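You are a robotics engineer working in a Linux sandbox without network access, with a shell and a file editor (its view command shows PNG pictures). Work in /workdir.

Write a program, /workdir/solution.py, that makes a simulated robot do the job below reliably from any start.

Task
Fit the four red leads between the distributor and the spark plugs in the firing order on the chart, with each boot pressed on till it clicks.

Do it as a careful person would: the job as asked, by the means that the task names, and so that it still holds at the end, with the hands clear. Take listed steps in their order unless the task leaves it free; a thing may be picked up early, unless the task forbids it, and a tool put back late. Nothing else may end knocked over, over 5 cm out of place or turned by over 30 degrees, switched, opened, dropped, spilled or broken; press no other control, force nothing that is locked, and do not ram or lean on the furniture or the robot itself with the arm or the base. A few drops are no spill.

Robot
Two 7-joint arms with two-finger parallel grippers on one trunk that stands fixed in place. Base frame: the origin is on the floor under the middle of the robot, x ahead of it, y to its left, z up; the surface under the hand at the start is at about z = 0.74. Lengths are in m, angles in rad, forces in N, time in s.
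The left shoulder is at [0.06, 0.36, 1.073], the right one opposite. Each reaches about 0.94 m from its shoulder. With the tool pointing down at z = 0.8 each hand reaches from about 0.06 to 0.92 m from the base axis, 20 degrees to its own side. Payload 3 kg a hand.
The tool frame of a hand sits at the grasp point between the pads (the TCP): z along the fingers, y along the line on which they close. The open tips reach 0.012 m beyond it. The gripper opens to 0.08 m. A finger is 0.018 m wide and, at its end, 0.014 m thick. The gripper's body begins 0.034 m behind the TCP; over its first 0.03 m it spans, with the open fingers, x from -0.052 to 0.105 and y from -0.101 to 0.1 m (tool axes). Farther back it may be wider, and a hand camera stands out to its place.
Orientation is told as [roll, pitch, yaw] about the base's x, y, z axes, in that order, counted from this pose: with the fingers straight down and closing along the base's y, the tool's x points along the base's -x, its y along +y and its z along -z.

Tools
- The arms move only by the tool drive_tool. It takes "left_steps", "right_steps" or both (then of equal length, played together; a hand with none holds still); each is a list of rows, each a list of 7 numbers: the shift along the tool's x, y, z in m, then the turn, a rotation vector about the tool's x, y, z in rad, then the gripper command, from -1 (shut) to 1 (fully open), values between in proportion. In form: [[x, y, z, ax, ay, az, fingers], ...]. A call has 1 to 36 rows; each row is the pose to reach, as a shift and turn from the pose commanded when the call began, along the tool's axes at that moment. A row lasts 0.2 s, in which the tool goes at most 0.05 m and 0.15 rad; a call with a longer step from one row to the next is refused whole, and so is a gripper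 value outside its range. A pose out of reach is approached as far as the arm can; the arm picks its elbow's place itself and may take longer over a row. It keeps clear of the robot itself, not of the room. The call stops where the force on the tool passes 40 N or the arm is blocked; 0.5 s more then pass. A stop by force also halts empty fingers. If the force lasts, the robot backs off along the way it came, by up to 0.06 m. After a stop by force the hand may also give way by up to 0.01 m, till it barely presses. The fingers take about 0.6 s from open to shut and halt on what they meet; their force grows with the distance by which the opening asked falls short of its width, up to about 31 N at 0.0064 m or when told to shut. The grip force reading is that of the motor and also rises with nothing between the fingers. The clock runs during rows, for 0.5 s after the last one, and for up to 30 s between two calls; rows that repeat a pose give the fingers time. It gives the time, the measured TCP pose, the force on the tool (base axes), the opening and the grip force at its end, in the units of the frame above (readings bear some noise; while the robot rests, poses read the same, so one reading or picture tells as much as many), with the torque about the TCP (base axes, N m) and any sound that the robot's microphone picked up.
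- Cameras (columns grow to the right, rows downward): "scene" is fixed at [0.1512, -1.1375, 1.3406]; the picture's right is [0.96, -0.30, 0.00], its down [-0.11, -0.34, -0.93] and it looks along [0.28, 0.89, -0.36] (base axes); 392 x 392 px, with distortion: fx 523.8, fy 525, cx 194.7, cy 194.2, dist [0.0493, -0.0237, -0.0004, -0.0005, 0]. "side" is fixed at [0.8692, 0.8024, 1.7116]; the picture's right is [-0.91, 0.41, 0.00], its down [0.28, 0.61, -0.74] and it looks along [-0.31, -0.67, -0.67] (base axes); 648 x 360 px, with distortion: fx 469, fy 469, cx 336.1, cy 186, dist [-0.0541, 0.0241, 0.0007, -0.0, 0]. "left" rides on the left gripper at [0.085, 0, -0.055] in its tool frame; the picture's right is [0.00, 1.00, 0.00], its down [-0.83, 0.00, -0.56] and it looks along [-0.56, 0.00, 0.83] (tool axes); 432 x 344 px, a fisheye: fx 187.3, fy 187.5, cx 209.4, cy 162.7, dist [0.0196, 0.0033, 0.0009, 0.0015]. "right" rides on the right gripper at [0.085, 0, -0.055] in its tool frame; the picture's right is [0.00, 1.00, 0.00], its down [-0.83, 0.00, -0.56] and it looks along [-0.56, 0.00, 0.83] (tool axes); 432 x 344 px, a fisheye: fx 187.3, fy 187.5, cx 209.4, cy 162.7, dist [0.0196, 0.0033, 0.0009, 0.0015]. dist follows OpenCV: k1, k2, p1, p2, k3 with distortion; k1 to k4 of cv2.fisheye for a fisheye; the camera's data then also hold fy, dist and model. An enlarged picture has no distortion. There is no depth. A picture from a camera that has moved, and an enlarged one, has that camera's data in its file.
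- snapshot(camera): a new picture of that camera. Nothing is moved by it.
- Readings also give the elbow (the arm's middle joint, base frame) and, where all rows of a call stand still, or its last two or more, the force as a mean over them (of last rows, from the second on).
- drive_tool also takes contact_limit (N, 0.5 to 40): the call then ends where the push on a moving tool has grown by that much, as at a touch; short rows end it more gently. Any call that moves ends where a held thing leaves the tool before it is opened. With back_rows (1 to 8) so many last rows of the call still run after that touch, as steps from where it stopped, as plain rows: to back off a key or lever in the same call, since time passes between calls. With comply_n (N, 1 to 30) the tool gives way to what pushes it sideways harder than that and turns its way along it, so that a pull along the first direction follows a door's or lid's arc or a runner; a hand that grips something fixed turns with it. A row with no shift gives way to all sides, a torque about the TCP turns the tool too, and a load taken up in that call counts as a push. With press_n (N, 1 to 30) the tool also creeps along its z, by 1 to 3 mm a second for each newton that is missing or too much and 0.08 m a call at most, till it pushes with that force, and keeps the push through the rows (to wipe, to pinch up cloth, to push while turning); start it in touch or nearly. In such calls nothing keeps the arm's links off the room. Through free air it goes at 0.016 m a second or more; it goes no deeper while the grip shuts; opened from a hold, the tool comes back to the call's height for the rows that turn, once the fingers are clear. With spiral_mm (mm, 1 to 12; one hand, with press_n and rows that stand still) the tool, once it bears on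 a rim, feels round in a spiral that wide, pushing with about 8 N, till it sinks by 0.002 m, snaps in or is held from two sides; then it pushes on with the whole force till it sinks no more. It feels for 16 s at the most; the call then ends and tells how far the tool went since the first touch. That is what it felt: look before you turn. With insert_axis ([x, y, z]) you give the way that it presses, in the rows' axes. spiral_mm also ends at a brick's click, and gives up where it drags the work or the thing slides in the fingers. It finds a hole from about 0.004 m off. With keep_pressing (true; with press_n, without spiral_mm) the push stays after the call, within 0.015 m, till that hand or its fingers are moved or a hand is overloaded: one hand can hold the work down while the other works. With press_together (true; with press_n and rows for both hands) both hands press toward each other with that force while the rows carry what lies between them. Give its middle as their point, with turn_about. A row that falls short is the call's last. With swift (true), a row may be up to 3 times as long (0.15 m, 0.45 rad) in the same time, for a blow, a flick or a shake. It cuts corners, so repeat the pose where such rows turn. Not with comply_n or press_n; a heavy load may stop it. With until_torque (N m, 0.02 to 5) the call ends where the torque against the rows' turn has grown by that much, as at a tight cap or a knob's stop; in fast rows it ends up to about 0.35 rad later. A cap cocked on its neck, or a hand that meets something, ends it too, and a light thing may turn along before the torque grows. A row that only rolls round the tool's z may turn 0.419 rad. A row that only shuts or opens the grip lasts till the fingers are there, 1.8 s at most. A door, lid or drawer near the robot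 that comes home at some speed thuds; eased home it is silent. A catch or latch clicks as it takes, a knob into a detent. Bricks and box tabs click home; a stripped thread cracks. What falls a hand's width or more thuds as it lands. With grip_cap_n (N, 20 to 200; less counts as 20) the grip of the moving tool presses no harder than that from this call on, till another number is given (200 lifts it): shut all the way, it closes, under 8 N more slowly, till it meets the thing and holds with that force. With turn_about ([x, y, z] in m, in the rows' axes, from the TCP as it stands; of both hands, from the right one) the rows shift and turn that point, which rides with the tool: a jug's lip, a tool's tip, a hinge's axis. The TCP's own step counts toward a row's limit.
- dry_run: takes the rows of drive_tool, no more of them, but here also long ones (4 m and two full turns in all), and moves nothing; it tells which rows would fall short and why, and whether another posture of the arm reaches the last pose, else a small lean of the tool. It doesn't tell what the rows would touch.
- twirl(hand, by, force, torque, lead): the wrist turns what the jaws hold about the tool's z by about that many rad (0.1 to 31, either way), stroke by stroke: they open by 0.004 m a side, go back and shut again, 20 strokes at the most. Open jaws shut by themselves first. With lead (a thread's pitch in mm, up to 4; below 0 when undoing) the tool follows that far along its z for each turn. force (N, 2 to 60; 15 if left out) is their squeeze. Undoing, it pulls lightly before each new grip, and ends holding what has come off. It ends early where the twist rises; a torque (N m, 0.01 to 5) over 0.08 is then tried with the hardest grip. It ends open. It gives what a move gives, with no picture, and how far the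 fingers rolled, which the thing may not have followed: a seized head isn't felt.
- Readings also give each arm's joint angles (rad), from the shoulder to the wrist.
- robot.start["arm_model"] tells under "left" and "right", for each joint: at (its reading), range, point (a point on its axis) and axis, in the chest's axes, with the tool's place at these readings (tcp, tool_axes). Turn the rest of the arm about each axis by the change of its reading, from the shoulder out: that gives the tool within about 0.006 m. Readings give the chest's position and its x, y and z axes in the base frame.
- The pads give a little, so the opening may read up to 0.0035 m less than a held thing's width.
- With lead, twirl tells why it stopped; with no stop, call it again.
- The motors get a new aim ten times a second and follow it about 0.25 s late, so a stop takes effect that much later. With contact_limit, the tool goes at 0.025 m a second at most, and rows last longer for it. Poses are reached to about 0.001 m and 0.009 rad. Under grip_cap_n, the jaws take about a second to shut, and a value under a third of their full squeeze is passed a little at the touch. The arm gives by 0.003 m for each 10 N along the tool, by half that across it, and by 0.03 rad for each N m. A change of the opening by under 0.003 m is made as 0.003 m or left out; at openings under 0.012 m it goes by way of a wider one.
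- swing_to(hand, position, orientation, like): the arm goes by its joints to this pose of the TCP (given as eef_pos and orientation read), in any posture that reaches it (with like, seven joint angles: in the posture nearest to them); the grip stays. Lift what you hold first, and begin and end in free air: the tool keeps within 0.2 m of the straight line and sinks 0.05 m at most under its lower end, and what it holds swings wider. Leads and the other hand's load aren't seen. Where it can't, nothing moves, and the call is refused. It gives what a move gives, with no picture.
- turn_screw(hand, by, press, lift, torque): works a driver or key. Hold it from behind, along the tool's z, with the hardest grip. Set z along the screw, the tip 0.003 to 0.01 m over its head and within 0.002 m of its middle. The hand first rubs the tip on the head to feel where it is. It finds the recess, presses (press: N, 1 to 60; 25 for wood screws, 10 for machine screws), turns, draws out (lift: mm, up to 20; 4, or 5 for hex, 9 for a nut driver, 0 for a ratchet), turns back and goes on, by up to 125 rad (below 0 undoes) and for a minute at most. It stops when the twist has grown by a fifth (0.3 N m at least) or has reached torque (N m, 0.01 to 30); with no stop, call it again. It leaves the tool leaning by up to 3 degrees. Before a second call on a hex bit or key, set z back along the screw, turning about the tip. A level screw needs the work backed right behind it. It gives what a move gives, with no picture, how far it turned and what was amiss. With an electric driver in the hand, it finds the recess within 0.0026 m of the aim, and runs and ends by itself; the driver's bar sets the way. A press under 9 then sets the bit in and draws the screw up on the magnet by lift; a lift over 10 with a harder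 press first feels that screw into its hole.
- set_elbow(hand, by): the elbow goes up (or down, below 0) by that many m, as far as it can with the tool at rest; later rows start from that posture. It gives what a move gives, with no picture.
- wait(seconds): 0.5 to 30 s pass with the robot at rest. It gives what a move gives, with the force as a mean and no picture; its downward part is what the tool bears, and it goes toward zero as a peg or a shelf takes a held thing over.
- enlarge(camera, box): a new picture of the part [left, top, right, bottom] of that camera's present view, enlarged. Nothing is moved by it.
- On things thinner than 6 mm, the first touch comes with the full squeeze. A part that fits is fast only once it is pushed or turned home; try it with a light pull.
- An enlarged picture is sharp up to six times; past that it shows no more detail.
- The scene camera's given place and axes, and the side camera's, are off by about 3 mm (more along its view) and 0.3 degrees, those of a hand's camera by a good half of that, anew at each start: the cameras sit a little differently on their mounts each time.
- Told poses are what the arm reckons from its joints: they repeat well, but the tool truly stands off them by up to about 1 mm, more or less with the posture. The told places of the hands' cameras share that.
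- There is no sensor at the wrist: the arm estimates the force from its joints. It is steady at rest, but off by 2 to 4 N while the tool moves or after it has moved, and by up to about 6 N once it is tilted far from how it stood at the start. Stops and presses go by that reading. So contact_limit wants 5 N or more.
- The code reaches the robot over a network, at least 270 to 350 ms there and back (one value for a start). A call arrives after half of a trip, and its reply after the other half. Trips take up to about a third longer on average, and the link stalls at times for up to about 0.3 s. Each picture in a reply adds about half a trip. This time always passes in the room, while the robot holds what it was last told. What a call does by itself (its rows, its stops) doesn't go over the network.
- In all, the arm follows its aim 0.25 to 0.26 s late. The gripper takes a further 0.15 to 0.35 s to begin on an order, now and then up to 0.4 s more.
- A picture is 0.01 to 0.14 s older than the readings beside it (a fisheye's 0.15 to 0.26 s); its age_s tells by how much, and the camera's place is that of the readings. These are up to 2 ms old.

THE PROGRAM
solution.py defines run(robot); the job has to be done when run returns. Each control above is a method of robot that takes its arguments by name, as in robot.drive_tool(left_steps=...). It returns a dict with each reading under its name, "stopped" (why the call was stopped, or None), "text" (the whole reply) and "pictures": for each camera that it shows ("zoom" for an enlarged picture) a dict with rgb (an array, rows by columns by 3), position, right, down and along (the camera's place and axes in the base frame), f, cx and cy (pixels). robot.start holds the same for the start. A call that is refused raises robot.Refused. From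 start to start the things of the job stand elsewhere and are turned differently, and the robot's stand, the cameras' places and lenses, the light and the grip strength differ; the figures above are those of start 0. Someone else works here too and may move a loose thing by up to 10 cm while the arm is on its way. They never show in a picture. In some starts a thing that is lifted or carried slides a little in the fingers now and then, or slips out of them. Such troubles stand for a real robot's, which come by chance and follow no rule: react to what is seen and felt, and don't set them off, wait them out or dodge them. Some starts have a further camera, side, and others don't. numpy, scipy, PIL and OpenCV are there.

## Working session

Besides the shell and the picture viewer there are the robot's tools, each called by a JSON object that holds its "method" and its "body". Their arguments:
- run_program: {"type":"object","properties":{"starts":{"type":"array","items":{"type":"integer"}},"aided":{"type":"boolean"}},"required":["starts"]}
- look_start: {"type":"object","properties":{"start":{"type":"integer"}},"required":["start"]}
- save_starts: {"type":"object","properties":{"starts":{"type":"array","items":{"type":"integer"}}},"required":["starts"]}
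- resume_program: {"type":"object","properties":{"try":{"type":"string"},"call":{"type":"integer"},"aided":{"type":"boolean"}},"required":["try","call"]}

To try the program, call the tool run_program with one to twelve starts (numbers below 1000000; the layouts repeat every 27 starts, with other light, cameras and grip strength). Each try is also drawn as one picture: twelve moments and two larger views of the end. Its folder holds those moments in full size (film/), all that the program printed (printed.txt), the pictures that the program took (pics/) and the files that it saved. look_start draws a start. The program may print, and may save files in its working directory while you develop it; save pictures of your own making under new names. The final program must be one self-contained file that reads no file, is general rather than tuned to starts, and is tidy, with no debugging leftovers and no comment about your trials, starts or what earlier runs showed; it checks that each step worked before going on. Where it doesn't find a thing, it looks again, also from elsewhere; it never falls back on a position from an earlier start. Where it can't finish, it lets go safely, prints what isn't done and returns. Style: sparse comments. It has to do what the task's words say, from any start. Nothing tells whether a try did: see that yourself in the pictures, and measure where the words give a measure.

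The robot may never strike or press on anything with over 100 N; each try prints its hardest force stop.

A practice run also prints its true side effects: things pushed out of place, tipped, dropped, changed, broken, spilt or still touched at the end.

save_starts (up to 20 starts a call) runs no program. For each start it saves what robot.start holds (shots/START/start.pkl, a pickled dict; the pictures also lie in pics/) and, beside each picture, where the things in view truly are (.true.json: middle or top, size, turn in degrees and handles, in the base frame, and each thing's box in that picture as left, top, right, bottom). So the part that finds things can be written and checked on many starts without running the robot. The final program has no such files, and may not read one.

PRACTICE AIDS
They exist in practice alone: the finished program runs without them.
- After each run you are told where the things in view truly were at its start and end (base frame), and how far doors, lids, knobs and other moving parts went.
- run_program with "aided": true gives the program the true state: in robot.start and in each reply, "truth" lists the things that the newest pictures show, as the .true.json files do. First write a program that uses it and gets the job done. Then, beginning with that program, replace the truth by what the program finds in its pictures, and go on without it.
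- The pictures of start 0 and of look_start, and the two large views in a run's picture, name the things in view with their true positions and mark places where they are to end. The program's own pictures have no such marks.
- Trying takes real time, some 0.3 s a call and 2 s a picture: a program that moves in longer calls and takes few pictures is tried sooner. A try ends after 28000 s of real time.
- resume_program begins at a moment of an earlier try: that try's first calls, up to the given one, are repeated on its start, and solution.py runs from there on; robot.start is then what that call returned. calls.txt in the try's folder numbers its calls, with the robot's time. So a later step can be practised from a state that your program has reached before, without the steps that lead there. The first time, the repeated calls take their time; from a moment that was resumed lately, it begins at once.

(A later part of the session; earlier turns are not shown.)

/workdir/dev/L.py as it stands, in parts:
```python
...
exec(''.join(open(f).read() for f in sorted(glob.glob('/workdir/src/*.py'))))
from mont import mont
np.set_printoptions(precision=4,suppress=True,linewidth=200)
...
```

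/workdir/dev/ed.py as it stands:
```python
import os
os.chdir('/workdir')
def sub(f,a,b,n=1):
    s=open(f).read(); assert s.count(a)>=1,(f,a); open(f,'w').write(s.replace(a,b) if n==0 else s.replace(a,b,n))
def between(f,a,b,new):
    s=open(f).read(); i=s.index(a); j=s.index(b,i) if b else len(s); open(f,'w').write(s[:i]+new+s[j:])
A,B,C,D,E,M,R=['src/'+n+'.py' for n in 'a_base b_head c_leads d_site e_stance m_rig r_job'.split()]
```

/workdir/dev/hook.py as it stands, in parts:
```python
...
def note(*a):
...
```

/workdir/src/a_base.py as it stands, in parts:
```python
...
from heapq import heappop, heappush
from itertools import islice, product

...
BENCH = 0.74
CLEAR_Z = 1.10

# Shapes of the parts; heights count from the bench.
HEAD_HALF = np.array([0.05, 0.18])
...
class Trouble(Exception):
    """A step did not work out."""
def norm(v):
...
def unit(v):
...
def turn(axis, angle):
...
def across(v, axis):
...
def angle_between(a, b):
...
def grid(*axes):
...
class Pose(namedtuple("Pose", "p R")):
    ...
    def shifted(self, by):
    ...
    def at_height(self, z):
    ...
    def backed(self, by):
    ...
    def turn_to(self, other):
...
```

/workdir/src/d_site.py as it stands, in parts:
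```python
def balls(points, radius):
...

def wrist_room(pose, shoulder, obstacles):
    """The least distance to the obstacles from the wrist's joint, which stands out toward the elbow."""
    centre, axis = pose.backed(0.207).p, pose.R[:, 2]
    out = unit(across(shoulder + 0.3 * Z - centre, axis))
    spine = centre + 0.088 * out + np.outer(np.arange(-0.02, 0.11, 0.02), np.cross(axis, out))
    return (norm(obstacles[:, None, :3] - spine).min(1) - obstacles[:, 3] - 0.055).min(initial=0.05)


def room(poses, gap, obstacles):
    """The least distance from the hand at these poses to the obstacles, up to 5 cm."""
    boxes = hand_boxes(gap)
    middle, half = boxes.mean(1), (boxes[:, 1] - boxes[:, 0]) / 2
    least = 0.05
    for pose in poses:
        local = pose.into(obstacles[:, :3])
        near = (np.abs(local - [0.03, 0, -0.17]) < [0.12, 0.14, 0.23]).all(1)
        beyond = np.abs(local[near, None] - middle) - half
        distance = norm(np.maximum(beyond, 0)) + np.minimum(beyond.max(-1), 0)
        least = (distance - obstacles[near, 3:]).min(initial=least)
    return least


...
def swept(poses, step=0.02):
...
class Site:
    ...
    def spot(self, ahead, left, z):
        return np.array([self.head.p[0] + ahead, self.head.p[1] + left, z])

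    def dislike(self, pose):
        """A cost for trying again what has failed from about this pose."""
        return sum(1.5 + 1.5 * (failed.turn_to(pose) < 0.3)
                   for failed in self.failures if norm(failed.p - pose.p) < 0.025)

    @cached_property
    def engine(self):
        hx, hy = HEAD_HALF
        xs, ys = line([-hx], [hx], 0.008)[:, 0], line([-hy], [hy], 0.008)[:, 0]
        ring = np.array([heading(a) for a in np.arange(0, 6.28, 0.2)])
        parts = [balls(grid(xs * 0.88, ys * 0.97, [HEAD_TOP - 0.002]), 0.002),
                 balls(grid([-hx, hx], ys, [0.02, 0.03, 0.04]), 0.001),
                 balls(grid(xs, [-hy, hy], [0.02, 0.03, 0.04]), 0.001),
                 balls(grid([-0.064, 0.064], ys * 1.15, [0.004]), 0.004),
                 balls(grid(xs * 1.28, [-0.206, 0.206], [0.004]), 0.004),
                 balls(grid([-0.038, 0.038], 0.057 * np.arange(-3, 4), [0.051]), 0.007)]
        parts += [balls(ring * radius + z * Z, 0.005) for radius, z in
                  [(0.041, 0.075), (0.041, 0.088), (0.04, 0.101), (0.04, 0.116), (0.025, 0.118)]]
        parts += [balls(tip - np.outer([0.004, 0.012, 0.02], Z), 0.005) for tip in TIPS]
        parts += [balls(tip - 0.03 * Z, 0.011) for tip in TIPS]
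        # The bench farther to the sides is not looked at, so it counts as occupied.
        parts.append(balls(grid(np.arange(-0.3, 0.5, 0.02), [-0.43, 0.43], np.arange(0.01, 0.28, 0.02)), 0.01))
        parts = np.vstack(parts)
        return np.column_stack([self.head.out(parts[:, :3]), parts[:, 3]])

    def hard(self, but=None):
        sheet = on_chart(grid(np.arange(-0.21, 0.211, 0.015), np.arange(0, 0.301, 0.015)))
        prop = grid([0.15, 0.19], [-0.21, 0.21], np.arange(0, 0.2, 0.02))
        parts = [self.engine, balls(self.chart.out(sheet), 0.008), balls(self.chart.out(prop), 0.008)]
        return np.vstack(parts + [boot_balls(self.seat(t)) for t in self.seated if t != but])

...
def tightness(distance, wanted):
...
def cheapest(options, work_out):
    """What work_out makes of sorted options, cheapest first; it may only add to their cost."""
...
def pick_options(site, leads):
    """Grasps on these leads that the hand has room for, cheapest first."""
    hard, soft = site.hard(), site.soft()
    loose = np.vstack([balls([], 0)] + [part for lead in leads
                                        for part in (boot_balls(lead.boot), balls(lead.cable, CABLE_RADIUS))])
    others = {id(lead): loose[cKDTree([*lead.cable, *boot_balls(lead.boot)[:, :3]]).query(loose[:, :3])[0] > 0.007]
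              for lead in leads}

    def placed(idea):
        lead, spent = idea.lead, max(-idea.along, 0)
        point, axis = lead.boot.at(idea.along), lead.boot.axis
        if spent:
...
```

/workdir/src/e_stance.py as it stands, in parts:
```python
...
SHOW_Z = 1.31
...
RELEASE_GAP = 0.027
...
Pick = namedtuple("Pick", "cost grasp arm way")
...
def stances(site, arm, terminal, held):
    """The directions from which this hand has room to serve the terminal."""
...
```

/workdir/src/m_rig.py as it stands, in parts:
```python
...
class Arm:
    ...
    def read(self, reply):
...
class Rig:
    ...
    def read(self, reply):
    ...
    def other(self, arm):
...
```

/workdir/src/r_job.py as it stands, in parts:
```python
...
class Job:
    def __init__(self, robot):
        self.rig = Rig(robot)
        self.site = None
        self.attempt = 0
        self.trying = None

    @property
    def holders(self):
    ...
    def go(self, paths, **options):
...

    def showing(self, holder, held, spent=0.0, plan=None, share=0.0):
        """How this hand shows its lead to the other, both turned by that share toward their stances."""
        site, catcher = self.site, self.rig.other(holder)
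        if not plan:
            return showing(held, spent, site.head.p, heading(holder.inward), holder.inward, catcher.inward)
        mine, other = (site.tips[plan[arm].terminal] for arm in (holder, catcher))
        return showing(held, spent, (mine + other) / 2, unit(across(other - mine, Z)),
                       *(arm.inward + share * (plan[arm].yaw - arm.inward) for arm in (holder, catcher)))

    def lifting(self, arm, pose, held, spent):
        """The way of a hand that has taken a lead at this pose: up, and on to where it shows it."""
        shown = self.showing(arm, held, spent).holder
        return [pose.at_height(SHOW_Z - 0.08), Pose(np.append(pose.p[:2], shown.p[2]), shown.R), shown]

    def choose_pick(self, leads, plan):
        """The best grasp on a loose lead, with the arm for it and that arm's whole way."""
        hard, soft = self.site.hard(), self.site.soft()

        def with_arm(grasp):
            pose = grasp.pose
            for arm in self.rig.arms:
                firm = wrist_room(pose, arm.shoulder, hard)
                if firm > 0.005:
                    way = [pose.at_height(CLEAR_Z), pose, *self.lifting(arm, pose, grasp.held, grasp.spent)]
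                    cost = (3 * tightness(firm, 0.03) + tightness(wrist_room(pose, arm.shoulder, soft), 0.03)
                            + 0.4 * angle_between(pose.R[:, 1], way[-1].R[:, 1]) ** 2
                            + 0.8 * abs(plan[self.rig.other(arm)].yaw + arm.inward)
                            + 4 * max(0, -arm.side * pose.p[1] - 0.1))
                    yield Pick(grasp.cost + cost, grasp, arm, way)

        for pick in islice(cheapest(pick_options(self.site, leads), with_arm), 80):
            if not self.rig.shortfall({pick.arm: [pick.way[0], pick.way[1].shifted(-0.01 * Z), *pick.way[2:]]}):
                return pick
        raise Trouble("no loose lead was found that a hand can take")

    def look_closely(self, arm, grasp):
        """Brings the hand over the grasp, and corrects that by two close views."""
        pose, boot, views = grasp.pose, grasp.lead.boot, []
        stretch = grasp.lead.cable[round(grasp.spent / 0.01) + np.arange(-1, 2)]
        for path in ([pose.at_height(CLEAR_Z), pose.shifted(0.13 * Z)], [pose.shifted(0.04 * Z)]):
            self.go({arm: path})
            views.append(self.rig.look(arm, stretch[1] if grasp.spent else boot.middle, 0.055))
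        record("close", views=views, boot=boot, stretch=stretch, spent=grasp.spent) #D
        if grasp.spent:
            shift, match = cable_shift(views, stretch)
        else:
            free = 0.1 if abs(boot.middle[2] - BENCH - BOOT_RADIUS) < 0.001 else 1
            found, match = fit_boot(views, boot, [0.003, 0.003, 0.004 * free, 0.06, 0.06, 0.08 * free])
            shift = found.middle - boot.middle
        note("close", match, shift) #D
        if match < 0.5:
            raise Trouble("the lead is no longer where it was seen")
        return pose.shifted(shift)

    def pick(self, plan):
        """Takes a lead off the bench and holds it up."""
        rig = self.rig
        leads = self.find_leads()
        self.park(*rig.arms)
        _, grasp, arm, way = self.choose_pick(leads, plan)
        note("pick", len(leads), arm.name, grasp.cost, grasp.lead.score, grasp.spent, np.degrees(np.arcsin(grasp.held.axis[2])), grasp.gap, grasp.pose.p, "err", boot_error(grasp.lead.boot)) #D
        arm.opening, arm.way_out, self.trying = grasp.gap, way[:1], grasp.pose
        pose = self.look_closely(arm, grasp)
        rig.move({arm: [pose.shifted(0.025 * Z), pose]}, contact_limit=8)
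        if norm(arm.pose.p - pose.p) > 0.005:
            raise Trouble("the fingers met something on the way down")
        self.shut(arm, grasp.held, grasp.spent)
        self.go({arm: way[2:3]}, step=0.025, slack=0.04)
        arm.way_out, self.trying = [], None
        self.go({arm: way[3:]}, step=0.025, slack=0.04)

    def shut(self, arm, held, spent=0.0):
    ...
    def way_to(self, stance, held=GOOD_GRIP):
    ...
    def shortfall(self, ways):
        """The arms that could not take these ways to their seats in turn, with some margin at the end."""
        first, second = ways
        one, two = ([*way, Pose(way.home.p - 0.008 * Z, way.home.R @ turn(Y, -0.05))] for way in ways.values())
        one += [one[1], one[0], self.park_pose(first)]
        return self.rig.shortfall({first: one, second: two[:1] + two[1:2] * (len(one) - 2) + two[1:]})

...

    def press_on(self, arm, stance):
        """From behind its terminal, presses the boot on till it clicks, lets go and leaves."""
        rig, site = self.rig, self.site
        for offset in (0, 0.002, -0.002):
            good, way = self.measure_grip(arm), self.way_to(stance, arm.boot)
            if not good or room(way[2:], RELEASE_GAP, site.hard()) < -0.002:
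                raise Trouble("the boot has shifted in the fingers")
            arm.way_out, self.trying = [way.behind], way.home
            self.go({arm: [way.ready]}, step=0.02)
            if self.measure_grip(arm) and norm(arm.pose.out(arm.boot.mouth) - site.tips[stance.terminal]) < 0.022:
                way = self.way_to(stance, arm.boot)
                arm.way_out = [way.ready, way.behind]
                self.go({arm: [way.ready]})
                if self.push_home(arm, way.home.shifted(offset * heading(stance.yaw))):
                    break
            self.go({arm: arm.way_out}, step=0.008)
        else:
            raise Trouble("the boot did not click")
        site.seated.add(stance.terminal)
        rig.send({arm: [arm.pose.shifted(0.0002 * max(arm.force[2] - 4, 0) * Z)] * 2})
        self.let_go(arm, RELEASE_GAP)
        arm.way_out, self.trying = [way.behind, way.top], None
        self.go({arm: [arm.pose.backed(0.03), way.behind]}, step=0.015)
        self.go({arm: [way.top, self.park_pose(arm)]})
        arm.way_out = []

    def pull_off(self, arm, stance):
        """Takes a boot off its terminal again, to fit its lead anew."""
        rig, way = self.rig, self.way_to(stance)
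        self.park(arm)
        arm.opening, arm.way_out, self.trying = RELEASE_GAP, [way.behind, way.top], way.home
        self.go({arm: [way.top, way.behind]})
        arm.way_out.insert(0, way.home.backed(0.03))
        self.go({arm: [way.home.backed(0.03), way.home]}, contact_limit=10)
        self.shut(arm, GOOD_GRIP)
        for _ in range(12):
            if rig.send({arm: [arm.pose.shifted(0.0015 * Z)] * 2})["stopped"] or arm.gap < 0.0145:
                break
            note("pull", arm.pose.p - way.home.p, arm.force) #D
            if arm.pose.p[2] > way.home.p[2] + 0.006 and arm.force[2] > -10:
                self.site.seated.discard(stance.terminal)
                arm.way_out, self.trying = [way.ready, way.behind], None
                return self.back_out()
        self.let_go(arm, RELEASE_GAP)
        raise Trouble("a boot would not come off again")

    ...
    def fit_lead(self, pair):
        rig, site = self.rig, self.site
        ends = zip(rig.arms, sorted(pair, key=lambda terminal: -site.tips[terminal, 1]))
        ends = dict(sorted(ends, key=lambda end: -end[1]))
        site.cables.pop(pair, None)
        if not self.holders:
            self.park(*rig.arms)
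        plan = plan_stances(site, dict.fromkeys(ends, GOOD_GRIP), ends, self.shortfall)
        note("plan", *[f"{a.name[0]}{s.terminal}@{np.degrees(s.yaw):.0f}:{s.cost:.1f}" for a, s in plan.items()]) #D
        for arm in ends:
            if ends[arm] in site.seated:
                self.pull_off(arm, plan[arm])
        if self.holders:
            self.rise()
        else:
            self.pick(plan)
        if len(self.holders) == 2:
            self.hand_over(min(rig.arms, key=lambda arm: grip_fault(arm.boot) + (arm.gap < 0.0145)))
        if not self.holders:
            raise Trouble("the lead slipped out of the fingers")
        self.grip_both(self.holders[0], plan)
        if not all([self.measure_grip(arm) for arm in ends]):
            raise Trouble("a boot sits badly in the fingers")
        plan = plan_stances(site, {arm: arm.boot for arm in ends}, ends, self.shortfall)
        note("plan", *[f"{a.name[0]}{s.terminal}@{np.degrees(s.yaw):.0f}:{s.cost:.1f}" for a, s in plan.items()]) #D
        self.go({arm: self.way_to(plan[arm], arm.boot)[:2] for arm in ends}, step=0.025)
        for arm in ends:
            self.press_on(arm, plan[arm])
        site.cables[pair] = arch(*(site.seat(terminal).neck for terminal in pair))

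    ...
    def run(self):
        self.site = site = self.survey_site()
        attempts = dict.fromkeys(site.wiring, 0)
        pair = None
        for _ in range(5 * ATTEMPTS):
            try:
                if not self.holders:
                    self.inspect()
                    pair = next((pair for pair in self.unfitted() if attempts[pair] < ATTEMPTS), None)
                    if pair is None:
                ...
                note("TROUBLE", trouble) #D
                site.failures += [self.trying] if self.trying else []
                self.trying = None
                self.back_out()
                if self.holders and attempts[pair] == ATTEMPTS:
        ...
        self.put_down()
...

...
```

```bash
cd /workdir && python3 - <<'E'
exec(open('/workdir/dev/ed.py').read())
between(D,"def wrist_room(","def room(",'''def wrist_joint(pose, shoulder):
    """The middle and the axis of the wrist's joint, which stands out toward the elbow."""
    centre, axis = pose.backed(0.207).p, pose.R[:, 2]
    out = unit(across(shoulder + 0.3 * Z - centre, axis))
    return centre + 0.088 * out, np.cross(axis, out)


def wrist_room(pose, shoulder, obstacles):
    middle, axis = wrist_joint(pose, shoulder)
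    spine = middle + np.outer(np.arange(-0.02, 0.11, 0.02), axis)
    return (norm(obstacles[:, None, :3] - spine).min(1) - obstacles[:, 3] - 0.055).min(initial=0.05)


def within_reach(pose, shoulder):
    """The pose, drawn toward the shoulder as far as the arm's length demands."""
    span = wrist_joint(pose, shoulder)[0] - shoulder
    return pose.shifted(-max(norm(span) - ARM_LENGTH, 0) * unit(span))


''')
sub(A,"CLEAR_Z = 1.10\n","CLEAR_Z = 1.10\nARM_LENGTH = 0.71\n")
sub(D,'''        # The bench farther to the sides is not looked at, so it counts as occupied.
        parts.append(balls(grid(np.arange(-0.3, 0.5, 0.02), [-0.43, 0.43], np.arange(0.01, 0.28, 0.02)), 0.01))
''','')
sub(D,'''    def hard(self, but=None):''','''    @cached_property
    def borders(self):
        """The bench beyond these is not looked at, so the hands keep out."""
        return balls(self.head.out(grid(np.arange(-0.3, 0.5, 0.02), [-0.43, 0.43], np.arange(0.01, 0.28, 0.02))), 0.01)

    def hard(self, but=None):''')
sub(D,"    hard, soft = site.hard(), site.soft()\n    loose","    hard, soft = np.vstack([site.hard(), site.borders]), site.soft()\n    loose")
between(R,"    def lifting(","    def look_closely(",'''    def lifting(self, arm, pose, held, spent):
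        """The way of a hand that has taken a lead at this pose: up, and on to where it shows it."""
        shown = self.showing(arm, held, spent).holder
        high = within_reach(pose.at_height(SHOW_Z - 0.08), arm.shoulder)
        return [pose.at_height(CLEAR_Z), high, Pose(np.append(high.p[:2], shown.p[2]), shown.R), shown]

    def choose_pick(self, leads, plan):
        """The best grasp on a loose lead, with the arm for it and that arm's whole way."""
        site, hard, soft = self.site, self.site.hard(), self.site.soft()

        def with_arm(grasp):
            pose, over = grasp.pose, grasp.pose.at_height(CLEAR_Z)
            for arm in self.rig.arms:
                firm = wrist_room(pose, arm.shoulder, hard)
                if firm > 0.005 and norm(within_reach(over, arm.shoulder).p - over.p) < 0.01:
                    way = [over, pose, *self.lifting(arm, pose, grasp.held, grasp.spent)]
                    cost = (3 * tightness(min(firm, wrist_room(pose, arm.shoulder, site.borders)), 0.03)
                            + tightness(wrist_room(pose, arm.shoulder, soft), 0.03)
                            + 0.4 * angle_between(pose.R[:, 1], way[-1].R[:, 1]) ** 2
                            + 0.8 * abs(plan[self.rig.other(arm)].yaw + arm.inward)
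                            + 4 * max(0, -arm.side * pose.p[1] - 0.1))
                    yield Pick(grasp.cost + cost, grasp, arm, way)

        refused = {arm: [] for arm in self.rig.arms}
        for pick in cheapest(pick_options(site, leads), with_arm):
            over, pose, *onward = pick.way
            if all(norm(other.p - pose.p) > 0.02 or other.turn_to(pose) > 0.25 for other in refused[pick.arm]):
                if not self.rig.shortfall({pick.arm: [over, pose.shifted(-0.01 * Z), *onward]}):
                    return pick
                refused[pick.arm].append(pose)
        raise Trouble("no loose lead was found that a hand can take")

''')
sub(R,'''        self.go({arm: way[2:3]}, step=0.025, slack=0.04)
        arm.way_out, self.trying = [], None
        self.go({arm: way[3:]}, step=0.025, slack=0.04)''','''        self.go({arm: way[2:4]}, step=0.025, slack=0.04)
        arm.way_out, self.trying = [], []
        self.go({arm: way[4:]}, step=0.025, slack=0.04)''')
sub(R,"grasp.gap, way[:1], grasp.pose","grasp.gap, way[:1], [grasp.pose]")
sub(R,"        self.trying = None\n\n    @property","        self.trying = []\n\n    @property")
sub(R,"[way.behind], way.home","[way.behind], [way.home]")
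sub(R,"[way.behind, way.top], None","[way.behind, way.top], []")
sub(R,"[way.behind, way.top], way.home","[way.behind, way.top], [way.home]")
sub(R,"[way.ready, way.behind], None","[way.ready, way.behind], []")
sub(R,'''                site.failures += [self.trying] if self.trying else []
                self.trying = None
''','''                site.failures += self.trying
                self.trying = []
''')
sub(R,'''([*way, Pose(way.home.p - 0.008 * Z, way.home.R @ turn(Y, -0.05))] for way in ways.values())''','''([*way, overdone(way.home)] for way in ways.values())''')
sub(R,'"""The arms that could not take these ways to their seats in turn, with some margin at the end."""','"""The arms that could not take these ways to their seats in turn."""')
sub(E,"def showing(",'''def overdone(home):
    """A little more than the pose for pressing asks of the arm."""
    return Pose(home.p - 0.008 * Z, home.R @ turn(Y, -0.05))


def showing(''')
sub(R,'''    def press_on(self, arm, stance):
        """From behind its terminal, presses the boot on till it clicks, lets go and leaves."""
        rig, site = self.rig, self.site
''','''    def workable(self, arm, planned):
        """The stance nearest to the planned one that the arm can press from in its present posture."""
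        hard = self.site.hard()
        others = [stance for stance in stances(self.site, arm, planned.terminal, arm.boot)
                  if 0 < abs(stance.yaw - planned.yaw) < 0.7 and stance.cost < planned.cost + 2]
        for stance in [planned, *sorted(others, key=lambda stance: abs(stance.yaw - planned.yaw))]:
            way = self.way_to(stance, arm.boot)
            if (room(swept([arm.pose, way.behind]), RELEASE_GAP, hard) > 0
                    and not self.rig.shortfall({arm: [*way[1:], overdone(way.home)]})):
                if stance is not planned:
                    note("restance", np.degrees(planned.yaw), np.degrees(stance.yaw)) #D
                    self.go({arm: [way.behind]}, step=0.02)
                return stance
        note("restance none") #D
        return planned

    def press_on(self, arm, stance):
        """From behind its terminal, presses the boot on till it clicks, lets go and leaves."""
        rig, site = self.rig, self.site
''')
sub(R,'''        self.go({arm: self.way_to(plan[arm], arm.boot)[:2] for arm in ends}, step=0.025)
        for arm in ends:
            self.press_on(arm, plan[arm])
''','''        ways = {arm: self.way_to(plan[arm], arm.boot) for arm in ends}
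        self.trying = [way.home for way in ways.values()]
        self.go({arm: [way.top, way.behind] for arm, way in ways.items()}, step=0.025)
        for arm in ends:
            self.press_on(arm, self.workable(arm, plan[arm]))
''')
sub(A,"from itertools import islice, product","from itertools import product")
E
grep -n "islice" src/*.py; grep -n "trying" src/r_job.py; sed -i 's/^from mont import mont/from mont import mont\nfrom itertools import islice/' dev/L.py; sed -i 's/s=_ST\[.site.\]; h=s.hard();.*$/s=_ST["site"]; h=s.hard()/' dev/hook.py; dev/build.sh hook; cat src/c_leads.py src/b_head.py
```

```text
11:        self.trying = []
167:        arm.opening, arm.way_out, self.trying = grasp.gap, way[:1], [grasp.pose]
174:        arm.way_out, self.trying = [], []
324:            arm.way_out, self.trying = [way.behind], [way.home]
338:        arm.way_out, self.trying = [way.behind, way.top], []
347:        arm.opening, arm.way_out, self.trying = RELEASE_GAP, [way.behind, way.top], [way.home]
358:                arm.way_out, self.trying = [way.ready, way.behind], []
400:        self.trying = [way.home for way in ways.values()]
444:                site.failures += self.trying
445:                self.trying = []
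def sphere(count):
    k = np.arange(count) + 0.5
    z, around = 1 - 2 * k / count, k * np.pi * (3 - np.sqrt(5))
    return np.stack([np.sqrt(1 - z * z) * np.cos(around), np.sqrt(1 - z * z) * np.sin(around), z], -1)


def seen_mean(values, unseen):
    return np.where(np.isfinite(values), values, unseen).mean(-1)


def boot_likeness(views, necks, axes):
    """From 0 to 1: how far a black boot with a red tail shows at each pose."""
    necks, axes = necks[:, None], axes[:, None]
    body = necks + axes * np.linspace(0.014, 0.042, 5)[:, None]
    tail = necks - axes * np.array([0.004, 0.009, 0.014])[:, None]
    total = weight = 0
    for view in views:
        sight = unit(necks - view.position)
        side, ahead = unit(np.cross(axes, sight)), unit(across(axes, sight))
        inner = np.hstack([body, body + 0.005 * side, body - 0.005 * side, necks + 0.005 * axes])
        beyond = necks + BOOT_LENGTH * axes + ahead * (0.005 + 0.009 * np.abs(axes @ sight.mT))
        outer = np.hstack([body + 0.014 * side, body - 0.014 * side, beyond, beyond, beyond])
        black = view.sample(view.black, inner)
        red = view.sample(view.red, tail)
        red = red * (1 - np.nan_to_num(np.minimum(*(view.sample(view.red, tail + shift * side)
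                                                    for shift in (-0.008, 0.008)))))
        rise = view.sample(view.light, outer) - seen_mean(view.sample(view.light, inner), 4)[:, None]
        seen = np.isfinite(black).mean(1) * np.isfinite(red).mean(1)
        total = total + seen * (seen_mean(black, 0.7) ** 2 * seen_mean(red, 0.7)
                                * (0.4 + 0.6 * seen_mean(ramp(rise, 0.1, 0.45), 0.5)))
        weight = weight + seen
    return total / np.maximum(weight, 2)


def optimise(score, spread, rounds, count=300):
    """Breeds the best rows of parameters from zero on; score also takes the round's number."""
    random = np.random.default_rng(0)
    rows = random.normal(size=(2 * count, len(spread)))
    for number, jitter in enumerate(np.geomspace(0.4, 0.05, rounds)):
        best = rows[np.argsort(-score(rows * spread, number))[:count // 10]]
        one, two, three = best[random.integers(len(best), size=(3, count))]
        noise = random.normal(size=one.shape) * random.uniform(0, jitter, (count, 1))
        rows = np.vstack([best, one + 0.5 * (two - three) + noise])
    return best[0] * spread


def varied(boot, changes):
    """Necks and axes of the boot, shifted by three parameters and leant by three."""
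    axes = unit(boot.axis + across(changes[..., 3:6], boot.axis))
    return boot.middle + changes[..., :3] - axes * BOOT_LENGTH / 2, axes


def neck_spots(view):
    """Pixels where a red cable runs into something black."""
    size = max(3, int(view.focal[0] / 50) | 1)
    red = cv2.blur(view.red, (size, size))
    black = cv2.erode(view.black, np.ones((size - 1, size - 1), np.uint8))
    meeting = cv2.blur(red * cv2.dilate(black, np.ones((3 * size, 3 * size), np.uint8)), (size, size))
    meeting *= cv2.blur(view.black, (2 * size + 1, 2 * size + 1))
    peaks = (meeting == maximum_filter(meeting, 2 * size + 1)) & (meeting > 0.02) & (view.hidden == 0)
    return np.argwhere(peaks)[np.argsort(-meeting[peaks])[:60], ::-1]


def find_boots(views, inside, tries=30):
    """Boots that several views agree on, best first, among the places that inside() admits."""
    seeds = []
    for view in views:
        others = [other for other in views if norm(other.position - view.position) > 0.03]
        for pixel in neck_spots(view):
            points = view.position + np.outer(np.arange(0.08, 0.8, 0.003), view.ray(pixel))
            points = points[inside(points)]
            if len(points):
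                near = np.array([other.sample(other.off_red, points) / other.scale(points) for other in others])
                near = seen_mean(np.exp(-(near.T / 0.005) ** 2), 0.5)
                peaks = (near == maximum_filter(near, 3)) & (near > 0.55)
                seeds += list(points[peaks])
    seeds = np.reshape(seeds, (-1, 3))
    seeds = seeds[np.unique(np.round(seeds / 0.005), axis=0, return_index=True)[1]]
    if not len(seeds):
        return []
    axes = sphere(150)
    middles = seeds[:, None] + 0.025 * axes
    rough = (mean_over(views, "black", middles) + mean_over(views, "black", middles + 0.014 * axes)
             + mean_over(views, "red", seeds[:, None] - 0.01 * axes))
    seed, axis = np.unravel_index(np.argsort(-rough, axis=None)[:6000], rough.shape)
    necks, axes = seeds[seed], axes[axis]
    scores = boot_likeness(views, necks, axes)
    found = []
    for _ in range(tries):
        best = scores.argmax()
        if scores[best] < 0.15:
            break
        boot = Boot(necks[best], axes[best])
        scores[(norm(necks - boot.neck) < 0.012) & (axes @ boot.axis > 0.8)] = 0
        boot, match = search_boot(views, boot, [0.004] * 3 + [0.15] * 3, 150)
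        found.append((match * boot_likeness(views, boot.neck[None], boot.axis[None])[0] ** 0.5, boot))
    boots = []
    for score, boot in sorted(found, key=lambda pair: -pair[0]):
        if score > 0.4 and not any(overlap(views, boot, other) for _, other in boots):
            boots.append((score, boot))
    return [(score, settled(views, boot)) for score, boot in boots if inside(boot.neck)]


def settled(views, boot):
    """The boot fitted exactly, lying flat on the bench if the pictures allow it."""
    boot, match = fit_boot(views, boot, [0.003] * 3 + [0.08] * 3)
    rest = BENCH + BOOT_RADIUS
    if abs(boot.middle[2] - rest) > 0.025 or abs(boot.axis[2]) > 0.5:
        return boot
    eye = np.mean([view.position for view in views], axis=0)
    sights = boot.at(np.array([0, BOOT_LENGTH])) - eye
    neck, mouth = eye + sights * (rest - eye[2]) / sights[:, 2:]
    flat, flat_match = fit_boot(views, Boot(neck, unit(mouth - neck)), [0.003, 0.003, 0.0002, 0.08, 0.08, 0.005])
    return flat if flat_match > match - 0.06 else boot


def overlap(views, boot, other):
    """Whether two boots are one and the same in half of the views."""
    same = [norm(view.project(other.at(np.linspace(0, BOOT_LENGTH, 9))) - view.project(boot.middle)).min()
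            < BOOT_RADIUS * view.scale(other.middle) for view in views]
    return np.mean(same) >= 0.5


SIDE_STATIONS = np.array([0.003, 0.006, 0.009, *np.linspace(0.015, 0.0455, 9)])
RIM_ARC, JOINT_ARC = np.linspace(-0.9, 0.9, 9), np.linspace(-0.6, 0.6, 7)
IS_JOINT = np.repeat([False, True], [2 * len(SIDE_STATIONS) + len(RIM_ARC), len(JOINT_ARC)])


def outline(eye, necks, axes, swell=0.0):
    """Points on the sides, rim and cable joint of boots as seen from eye, and their outward directions."""
    necks, axes = necks[..., None, :], axes[..., None, :]
    along, rim_arc, joint_arc = SIDE_STATIONS[:, None], RIM_ARC[:, None], JOINT_ARC[:, None]
    radius = np.where(along < 0.012, 0.0043 + 0.29 * along, BOOT_RADIUS + swell)
    centres, mouths = necks + along * axes, necks + BOOT_LENGTH * axes
    sight = unit(mouths - eye)
    side, near = unit(np.cross(axes, sight)), unit(across(-sight, axes))
    away = np.sum(sight * axes, -1, keepdims=True)
    points = [centres + radius * side, centres - radius * side,
              mouths + 0.0084 * (np.sin(rim_arc) * side + np.sign(away) * np.cos(rim_arc) * near),
              necks + 0.0039 * (np.sin(joint_arc) * side + np.cos(joint_arc) * near)]
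    outward = [side + 0 * along, -side + 0 * along,
               unit(np.cos(rim_arc) * unit(across(axes, sight)) + np.abs(away) * np.sin(rim_arc) * side),
               -unit(across(axes, unit(necks - eye))) + 0 * joint_arc]
    return np.concatenate(points, -2), np.concatenate(outward, -2)


def edge_match(views, necks, axes, reach):
    """From 0 to 1: how much of each boot's outline lies within reach of a fitting edge."""
    total = weight = 0
    for view in views:
        points, outward = outline(view.position, necks, axes)
        step = outward * max(reach, 1.3 / view.scale(necks.mean(0)))
        inner, deep, outer = points - step, points - step - 0.002 * outward, points + step
        shade = np.maximum(view.sample(view.light, inner), view.sample(view.light, deep) - 0.1)
        edge = ramp(view.sample(view.light, outer) - shade, 0.0, 0.25) * (1 - view.sample(view.red, deep))
        edge[:, IS_JOINT] = view.sample(view.red, outer[:, IS_JOINT]) - view.sample(view.red, inner[:, IS_JOINT])
        total, weight = total + np.nansum(edge, 1), weight + np.isfinite(edge).sum(1)
    return total / np.maximum(weight, 0.6 * len(IS_JOINT) * min(len(views), 2))


def search_boot(views, boot, spread, count=400):
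    """The boot's pose, sought widely about the given one, and how well its outline matches."""
    reaches = np.geomspace(0.003, 0.0005, 10)

    def score(rows, number):
        return edge_match(views, *varied(boot, rows), reaches[number]) - 0.002 * norm(rows / spread) ** 2

    found = varied(boot, optimise(score, spread, len(reaches), count)[None])
    return Boot(*(part[0] for part in found)), edge_match(views, *found, reaches[-1])[0]


def fit_boot(views, boot, spread):
    """As search_boot, and then drawn exactly onto the edges."""
    rough, match = search_boot(views, boot, spread)
    spread = np.array([*spread, 0.0001])
    start = np.array([*(rough.middle - boot.middle), *(rough.axis / (rough.axis @ boot.axis) - boot.axis), 0])
    edges = []
    for view in views:
        points, outward = outline(view.position, *rough)
        pixel = 1 / view.scale(rough.middle)
        offsets = np.linspace(-1, 1, 21) * max(0.001, 2 * pixel)
        probes = points[:, None] + outward[:, None] * offsets[:, None]
        inner, outer = (probes + shift * pixel * outward[:, None] for shift in (-1, 1))
        dark, redder = view.sample(view.grey, inner), view.smooth[0] - view.smooth[1]
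        rise = (view.sample(view.grey, outer) - dark) / (dark.min(1, keepdims=True) + 30)
        rise[IS_JOINT] = (view.sample(redder, outer[IS_JOINT]) - view.sample(redder, inner[IS_JOINT])) / 40
        rise = np.nan_to_num(rise) * np.isfinite(rise).all(1, keepdims=True)
        peak = np.maximum(rise - 0.6 * rise.max(1, keepdims=True), 0)
        found = points + outward * ((peak @ offsets) / (peak.sum(1) + 1e-9))[:, None]
        edges.append((view.position, found, outward * ramp(rise.max(1), 0.05, 0.2)[:, None] / max(pixel, 0.0002)))

    def residuals(scaled):
        change = scaled * spread
        miss = np.concatenate([np.sum((outline(eye, *varied(boot, change), change[6])[0] - found) * normal, 1)
                               for eye, found, normal in edges])
        return np.append(np.sign(miss) * np.sqrt(np.log1p((miss / 0.7) ** 2)), scaled)

    return Boot(*varied(boot, least_squares(residuals, start / spread, max_nfev=25).x * spread)), match


def trace_cable(views, boot):
    """The cable's course from this boot on, a point for each centimetre, and how red it is there."""
    bends = sphere(700)
    bends = np.vstack([Z, bends[bends[:, 2] > 0.87]])
    bend_cost = 2.5 * np.arccos(bends[:, 2]) ** 2

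    def redness(points):
        near = [np.exp(-(view.sample(view.off_red, points) / view.scale(points) / 0.003) ** 2)
                * (0.7 + 0.3 * view.sample(view.red, points)) for view in views]
        count = np.isfinite(near).sum(0)
        return (np.nansum(near, 0) + 0.15) / (count + 0.5)

    paths, ways, scores = boot.neck[None, None], -boot.axis[None], np.zeros(1)
    for _ in range(round(CABLE_LENGTH / 0.01)):
        first = unit(np.cross(ways, [0.31, 0.17, 0.93]))
        steps = bends @ np.stack([first, np.cross(ways, first), ways], 1)
        ends = paths[:, -1:] + 0.01 * steps
        totals = (scores[:, None] + redness(ends) - bend_cost).ravel()
        order = np.argsort(-totals)[:2000]
        cells = np.round(ends.reshape(-1, 3)[order] / 0.003)
        order = order[np.sort(np.unique(cells, axis=0, return_index=True)[1])][:120]
        paths = np.hstack([paths[order // len(bends)], ends.reshape(-1, 1, 3)[order]])
        ways, scores = steps.reshape(-1, 3)[order], totals[order]
    return paths[0], redness(paths[0])


def levelled(views, cable):
    """The traced cable with its height made exact where it lies on or just over the bench."""
    eyes = np.array([view.position for view in views])
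    weights = norm(eyes - cable[:, None]) ** -4
    up = weights @ eyes / weights.sum(1, keepdims=True) - cable
    levels = BENCH + np.arange(-0.004, 0.032, 0.001)
    points = cable[:, None] + ((levels - cable[:, 2:]) / up[:, 2:])[..., None] * up[:, None]
    sideways = unit(np.cross(np.gradient(cable, axis=0), Z))[:, None] * np.linspace(-0.004, 0.004, 17)[:, None]
    centred = mean_over(views, "red_ridge", points[:, :, None] + sideways[:, None])
    level, rows = gaussian_filter1d(centred.max(2), 1.5, axis=0).argmax(1), np.arange(len(cable))
    exact = points[rows, level] + sideways[rows, centred[rows, level].argmax(1)]
    trusted = (level > 0) & (level < len(levels) - 1) & (norm(exact - cable) < 0.015)
    return np.where(trusted[:, None], exact, cable)


def cable_end(views, spot):
    """Follows the cable that lies at this spot to where it is lost, and supposes a boot there."""
    ways = np.array([heading(yaw) for yaw in np.arange(0, np.pi, 0.1)])
    reach = np.linspace(-0.025, 0.025, 6)[:, None, None]
    cable, red = trace_cable(views, Boot(spot, ways[mean_over(views, "red", spot + reach * ways).sum(0).argmax()]))
    last = max(2, np.cumsum(red - 0.8 * red[:4].mean()).argmax())
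    return Boot(cable[last], unit(cable[last] - cable[last - 2]))


def cable_shift(views, stretch):
    """The level shift that lays this stretch of a traced cable on the red, and how red it is then."""
    side = unit(np.cross(stretch[-1] - stretch[0], Z))
    offsets = np.arange(-0.009, 0.0091, 0.001)
    shifts = grid(offsets, [-0.004, 0, 0.004]) @ [side, Z]
    red = mean_over(views, "red", stretch + shifts[..., None, :]).mean(-1).max(1)
    weights = np.maximum(red - 0.8 * red.max(), 1e-9) * np.exp(-(offsets / 0.006) ** 2)
    return side * np.average(offsets, weights=weights), red.max()


def find_head(views):
    """Rough x, y and yaw of the blue cylinder head, or None."""
    def outline(grow, z):
        hx, hy = HEAD_HALF + grow
        sides = grid([-hx, hx], np.linspace(-hy, hy, 11), [z]).reshape(-1, 3)
        ends = grid(np.linspace(-hx, hx, 5), [-hy, hy], [z]).reshape(-1, 3)
        return np.vstack([sides, ends])

    inner, outer = outline(-0.007, HEAD_TOP), outline(0.012, HEAD_TOP)

    def score(poses):
        return (mean_over(views, "blue", place(poses, inner)).mean(1)
                - 0.7 * mean_over(views, "blue", place(poses, outer)).mean(1))

    poses = grid(np.arange(0.25, 0.8, 0.02), np.arange(-0.3, 0.31, 0.025),
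                 np.arange(-0.6, 0.61, 0.15)).reshape(-1, 3)
    pose, fit = search_pose(score, poses[score(poses).argmax()], [0.02, 0.03, 0.15], 4)
    return pose if fit > 0.2 else None


def brass_misses(view, points):
    return view.brass_spots.query(view.project(points))[0] / view.scale(points)


def calibrate(groups, rough):
    """The head's x, y and yaw and each camera's mounting error, from the brass in its group of views."""
    spread = np.array([0.02, 0.02, 0.1, 0.0005] + [0.0017, 0.0017, 0.0025, 0.003, 0.003, 0.003] * len(groups))

    def sights(scaled):
        values = scaled * spread
        tips = standing(*(rough + values[:3])).out(TIPS + (values[3] - BRASS_DROP) * Z)
        return [(view.corrected(error), tips) for group, error in zip(groups, values[4:].reshape(-1, 6))
                for view in group]

    def residuals(scaled, matches):
        miss = np.vstack([((view.project(tips) - spots) / view.scale(tips)[:, None])[near]
                          for (view, tips), (spots, near) in zip(sights(scaled), matches)]) / 0.0007
        return np.append(np.sign(miss) * np.sqrt(2 * np.log1p(miss ** 2 / 2)), scaled)

    scaled = np.zeros(len(spread))
    for gate in (0.006, 0.003, 0.002):
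        matches = [(view.brass_spots.data[view.brass_spots.query(view.project(tips))[1]],
                    brass_misses(view, tips) < gate) for view, tips in sights(scaled)]
        scaled = least_squares(residuals, scaled, args=(matches,)).x
    values = scaled * spread
    return rough + values[:3], values[4:].reshape(-1, 6)


def fit_head(groups, rough):
    """The head's pose, from the brass tips of its eight terminals, and the cameras' errors; or None."""
    views, tips = sum(groups, []), TIPS - BRASS_DROP * Z

    def score(poses):
        return sum(np.exp(-(brass_misses(view, place(poses, tips)) / 0.006) ** 2).sum(1) for view in views)

    pose, _ = search_pose(score, rough, [0.021, 0.03, 0.1], 5)
    seen = sum(brass_misses(view, standing(*pose).out(tips)) < 0.005 for view in views)
    if (seen > 0).sum() < 7 or seen.sum() < 14:
        return None
    pose, errors = calibrate(groups, pose)
    head = standing(*pose)
    labels = [mean_over(views, "light", head.out([(side * 0.026, y + dy, HEAD_TOP)
                                                  for _, y in PLUGS for dy in (-0.006, 0.006)])).mean()
              for side in (-1, 1)]
    return head if labels[0] > labels[1] else standing(*pose[:2], pose[2] + np.pi), errors


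CHART_LEAN = np.radians(62.5)
CHART_TOWERS = [(0.0275, 0.1025), (-0.0275, 0.1025), (0.0275, 0.1575), (-0.0275, 0.1575)]
CHART_PLUGS = [(0.1625, 0.13), (0.092, 0.13), (-0.092, 0.13), (-0.1625, 0.13)]


def on_chart(spots):
    """Chart-frame points for places on the sheet, given as (to the left, up the slope)."""
    left, up = np.moveaxis(np.asarray(spots, float), -1, 0)
    return np.stack([up * np.cos(CHART_LEAN), left, up * np.sin(CHART_LEAN)], -1)


def find_chart(views, around, spans):
    """x, y and yaw of the chart's foot, by matching a sketch of its drawing, or None."""
    def matcher(step):
        spots = grid(np.arange(-0.2, 0.201, step), np.arange(0.04, 0.22, step)).reshape(-1, 2)
        rings = norm(spots[:, None] - np.array(CHART_TOWERS + CHART_PLUGS)).min(1)
        disc = (norm(spots - [0, 0.13]) < 0.056) & (rings > 0.016)
        paper = (rings < 0.016) | (np.abs(spots[:, 1] - 0.13) > 0.075)
        sketch = np.where(disc, -1.0, np.where(paper, 0.25, 0.0))
        points = on_chart(spots)

        def score(poses):
            total = 0
            for view in views:
                shade = view.sample(view.light - 0.7 * view.red, place(poses, points))
                seen = np.isfinite(shade)
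                count = seen.sum(1, keepdims=True) + 1e-9
                a, b = np.nan_to_num(shade), sketch * seen
                a, b = (unit((c - c.sum(1, keepdims=True) / count) * seen) for c in (a, b))
                total = total + (a * b).sum(1) * np.sqrt(seen.mean(1))
            return total / len(views)
        return score

    steps = np.array([0.025, 0.025, 0.2])
    poses = around + grid(*[np.arange(-span, span + 1e-6, step)
                            for span, step in zip(spans, steps)]).reshape(-1, 3)
    pose = poses[matcher(0.02)(poses).argmax()]
    pose, fit = search_pose(matcher(0.007), pose, steps, 4)
    return pose if fit > 0.5 else None


def read_chart(views, chart):
    """The plug for each tower, by matching the digits on the drawn cap with the plugs', or None."""
    def patch(view, spot, wide, high):
        spots = spot + 0.001 * grid(np.arange(-wide, wide + 1), np.arange(-high, high + 1))
        return view.sample(view.light, chart.out(on_chart(spots))).astype(np.float32)

    alike = np.zeros((4, 4))
    for tower, plug in product(range(4), repeat=2):
        scores = []
        for view in views:
            digit = patch(view, CHART_TOWERS[tower], 8, 10)
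            field = patch(view, CHART_PLUGS[plug], 14, 15)
            if np.isfinite(digit).all() and np.isfinite(field).all():
                scores.append(cv2.matchTemplate(field, digit, cv2.TM_CCOEFF_NORMED).max())
        alike[tower, plug] = max(scores, default=0)
    plugs = linear_sum_assignment(alike, maximize=True)[1]
    clear = (alike.argmax(1) == plugs) & (alike.max(1) > 0.7)
    return [(tower, 4 + plug) for tower, plug in enumerate(plugs.tolist())] if clear.sum() >= 3 else None
```

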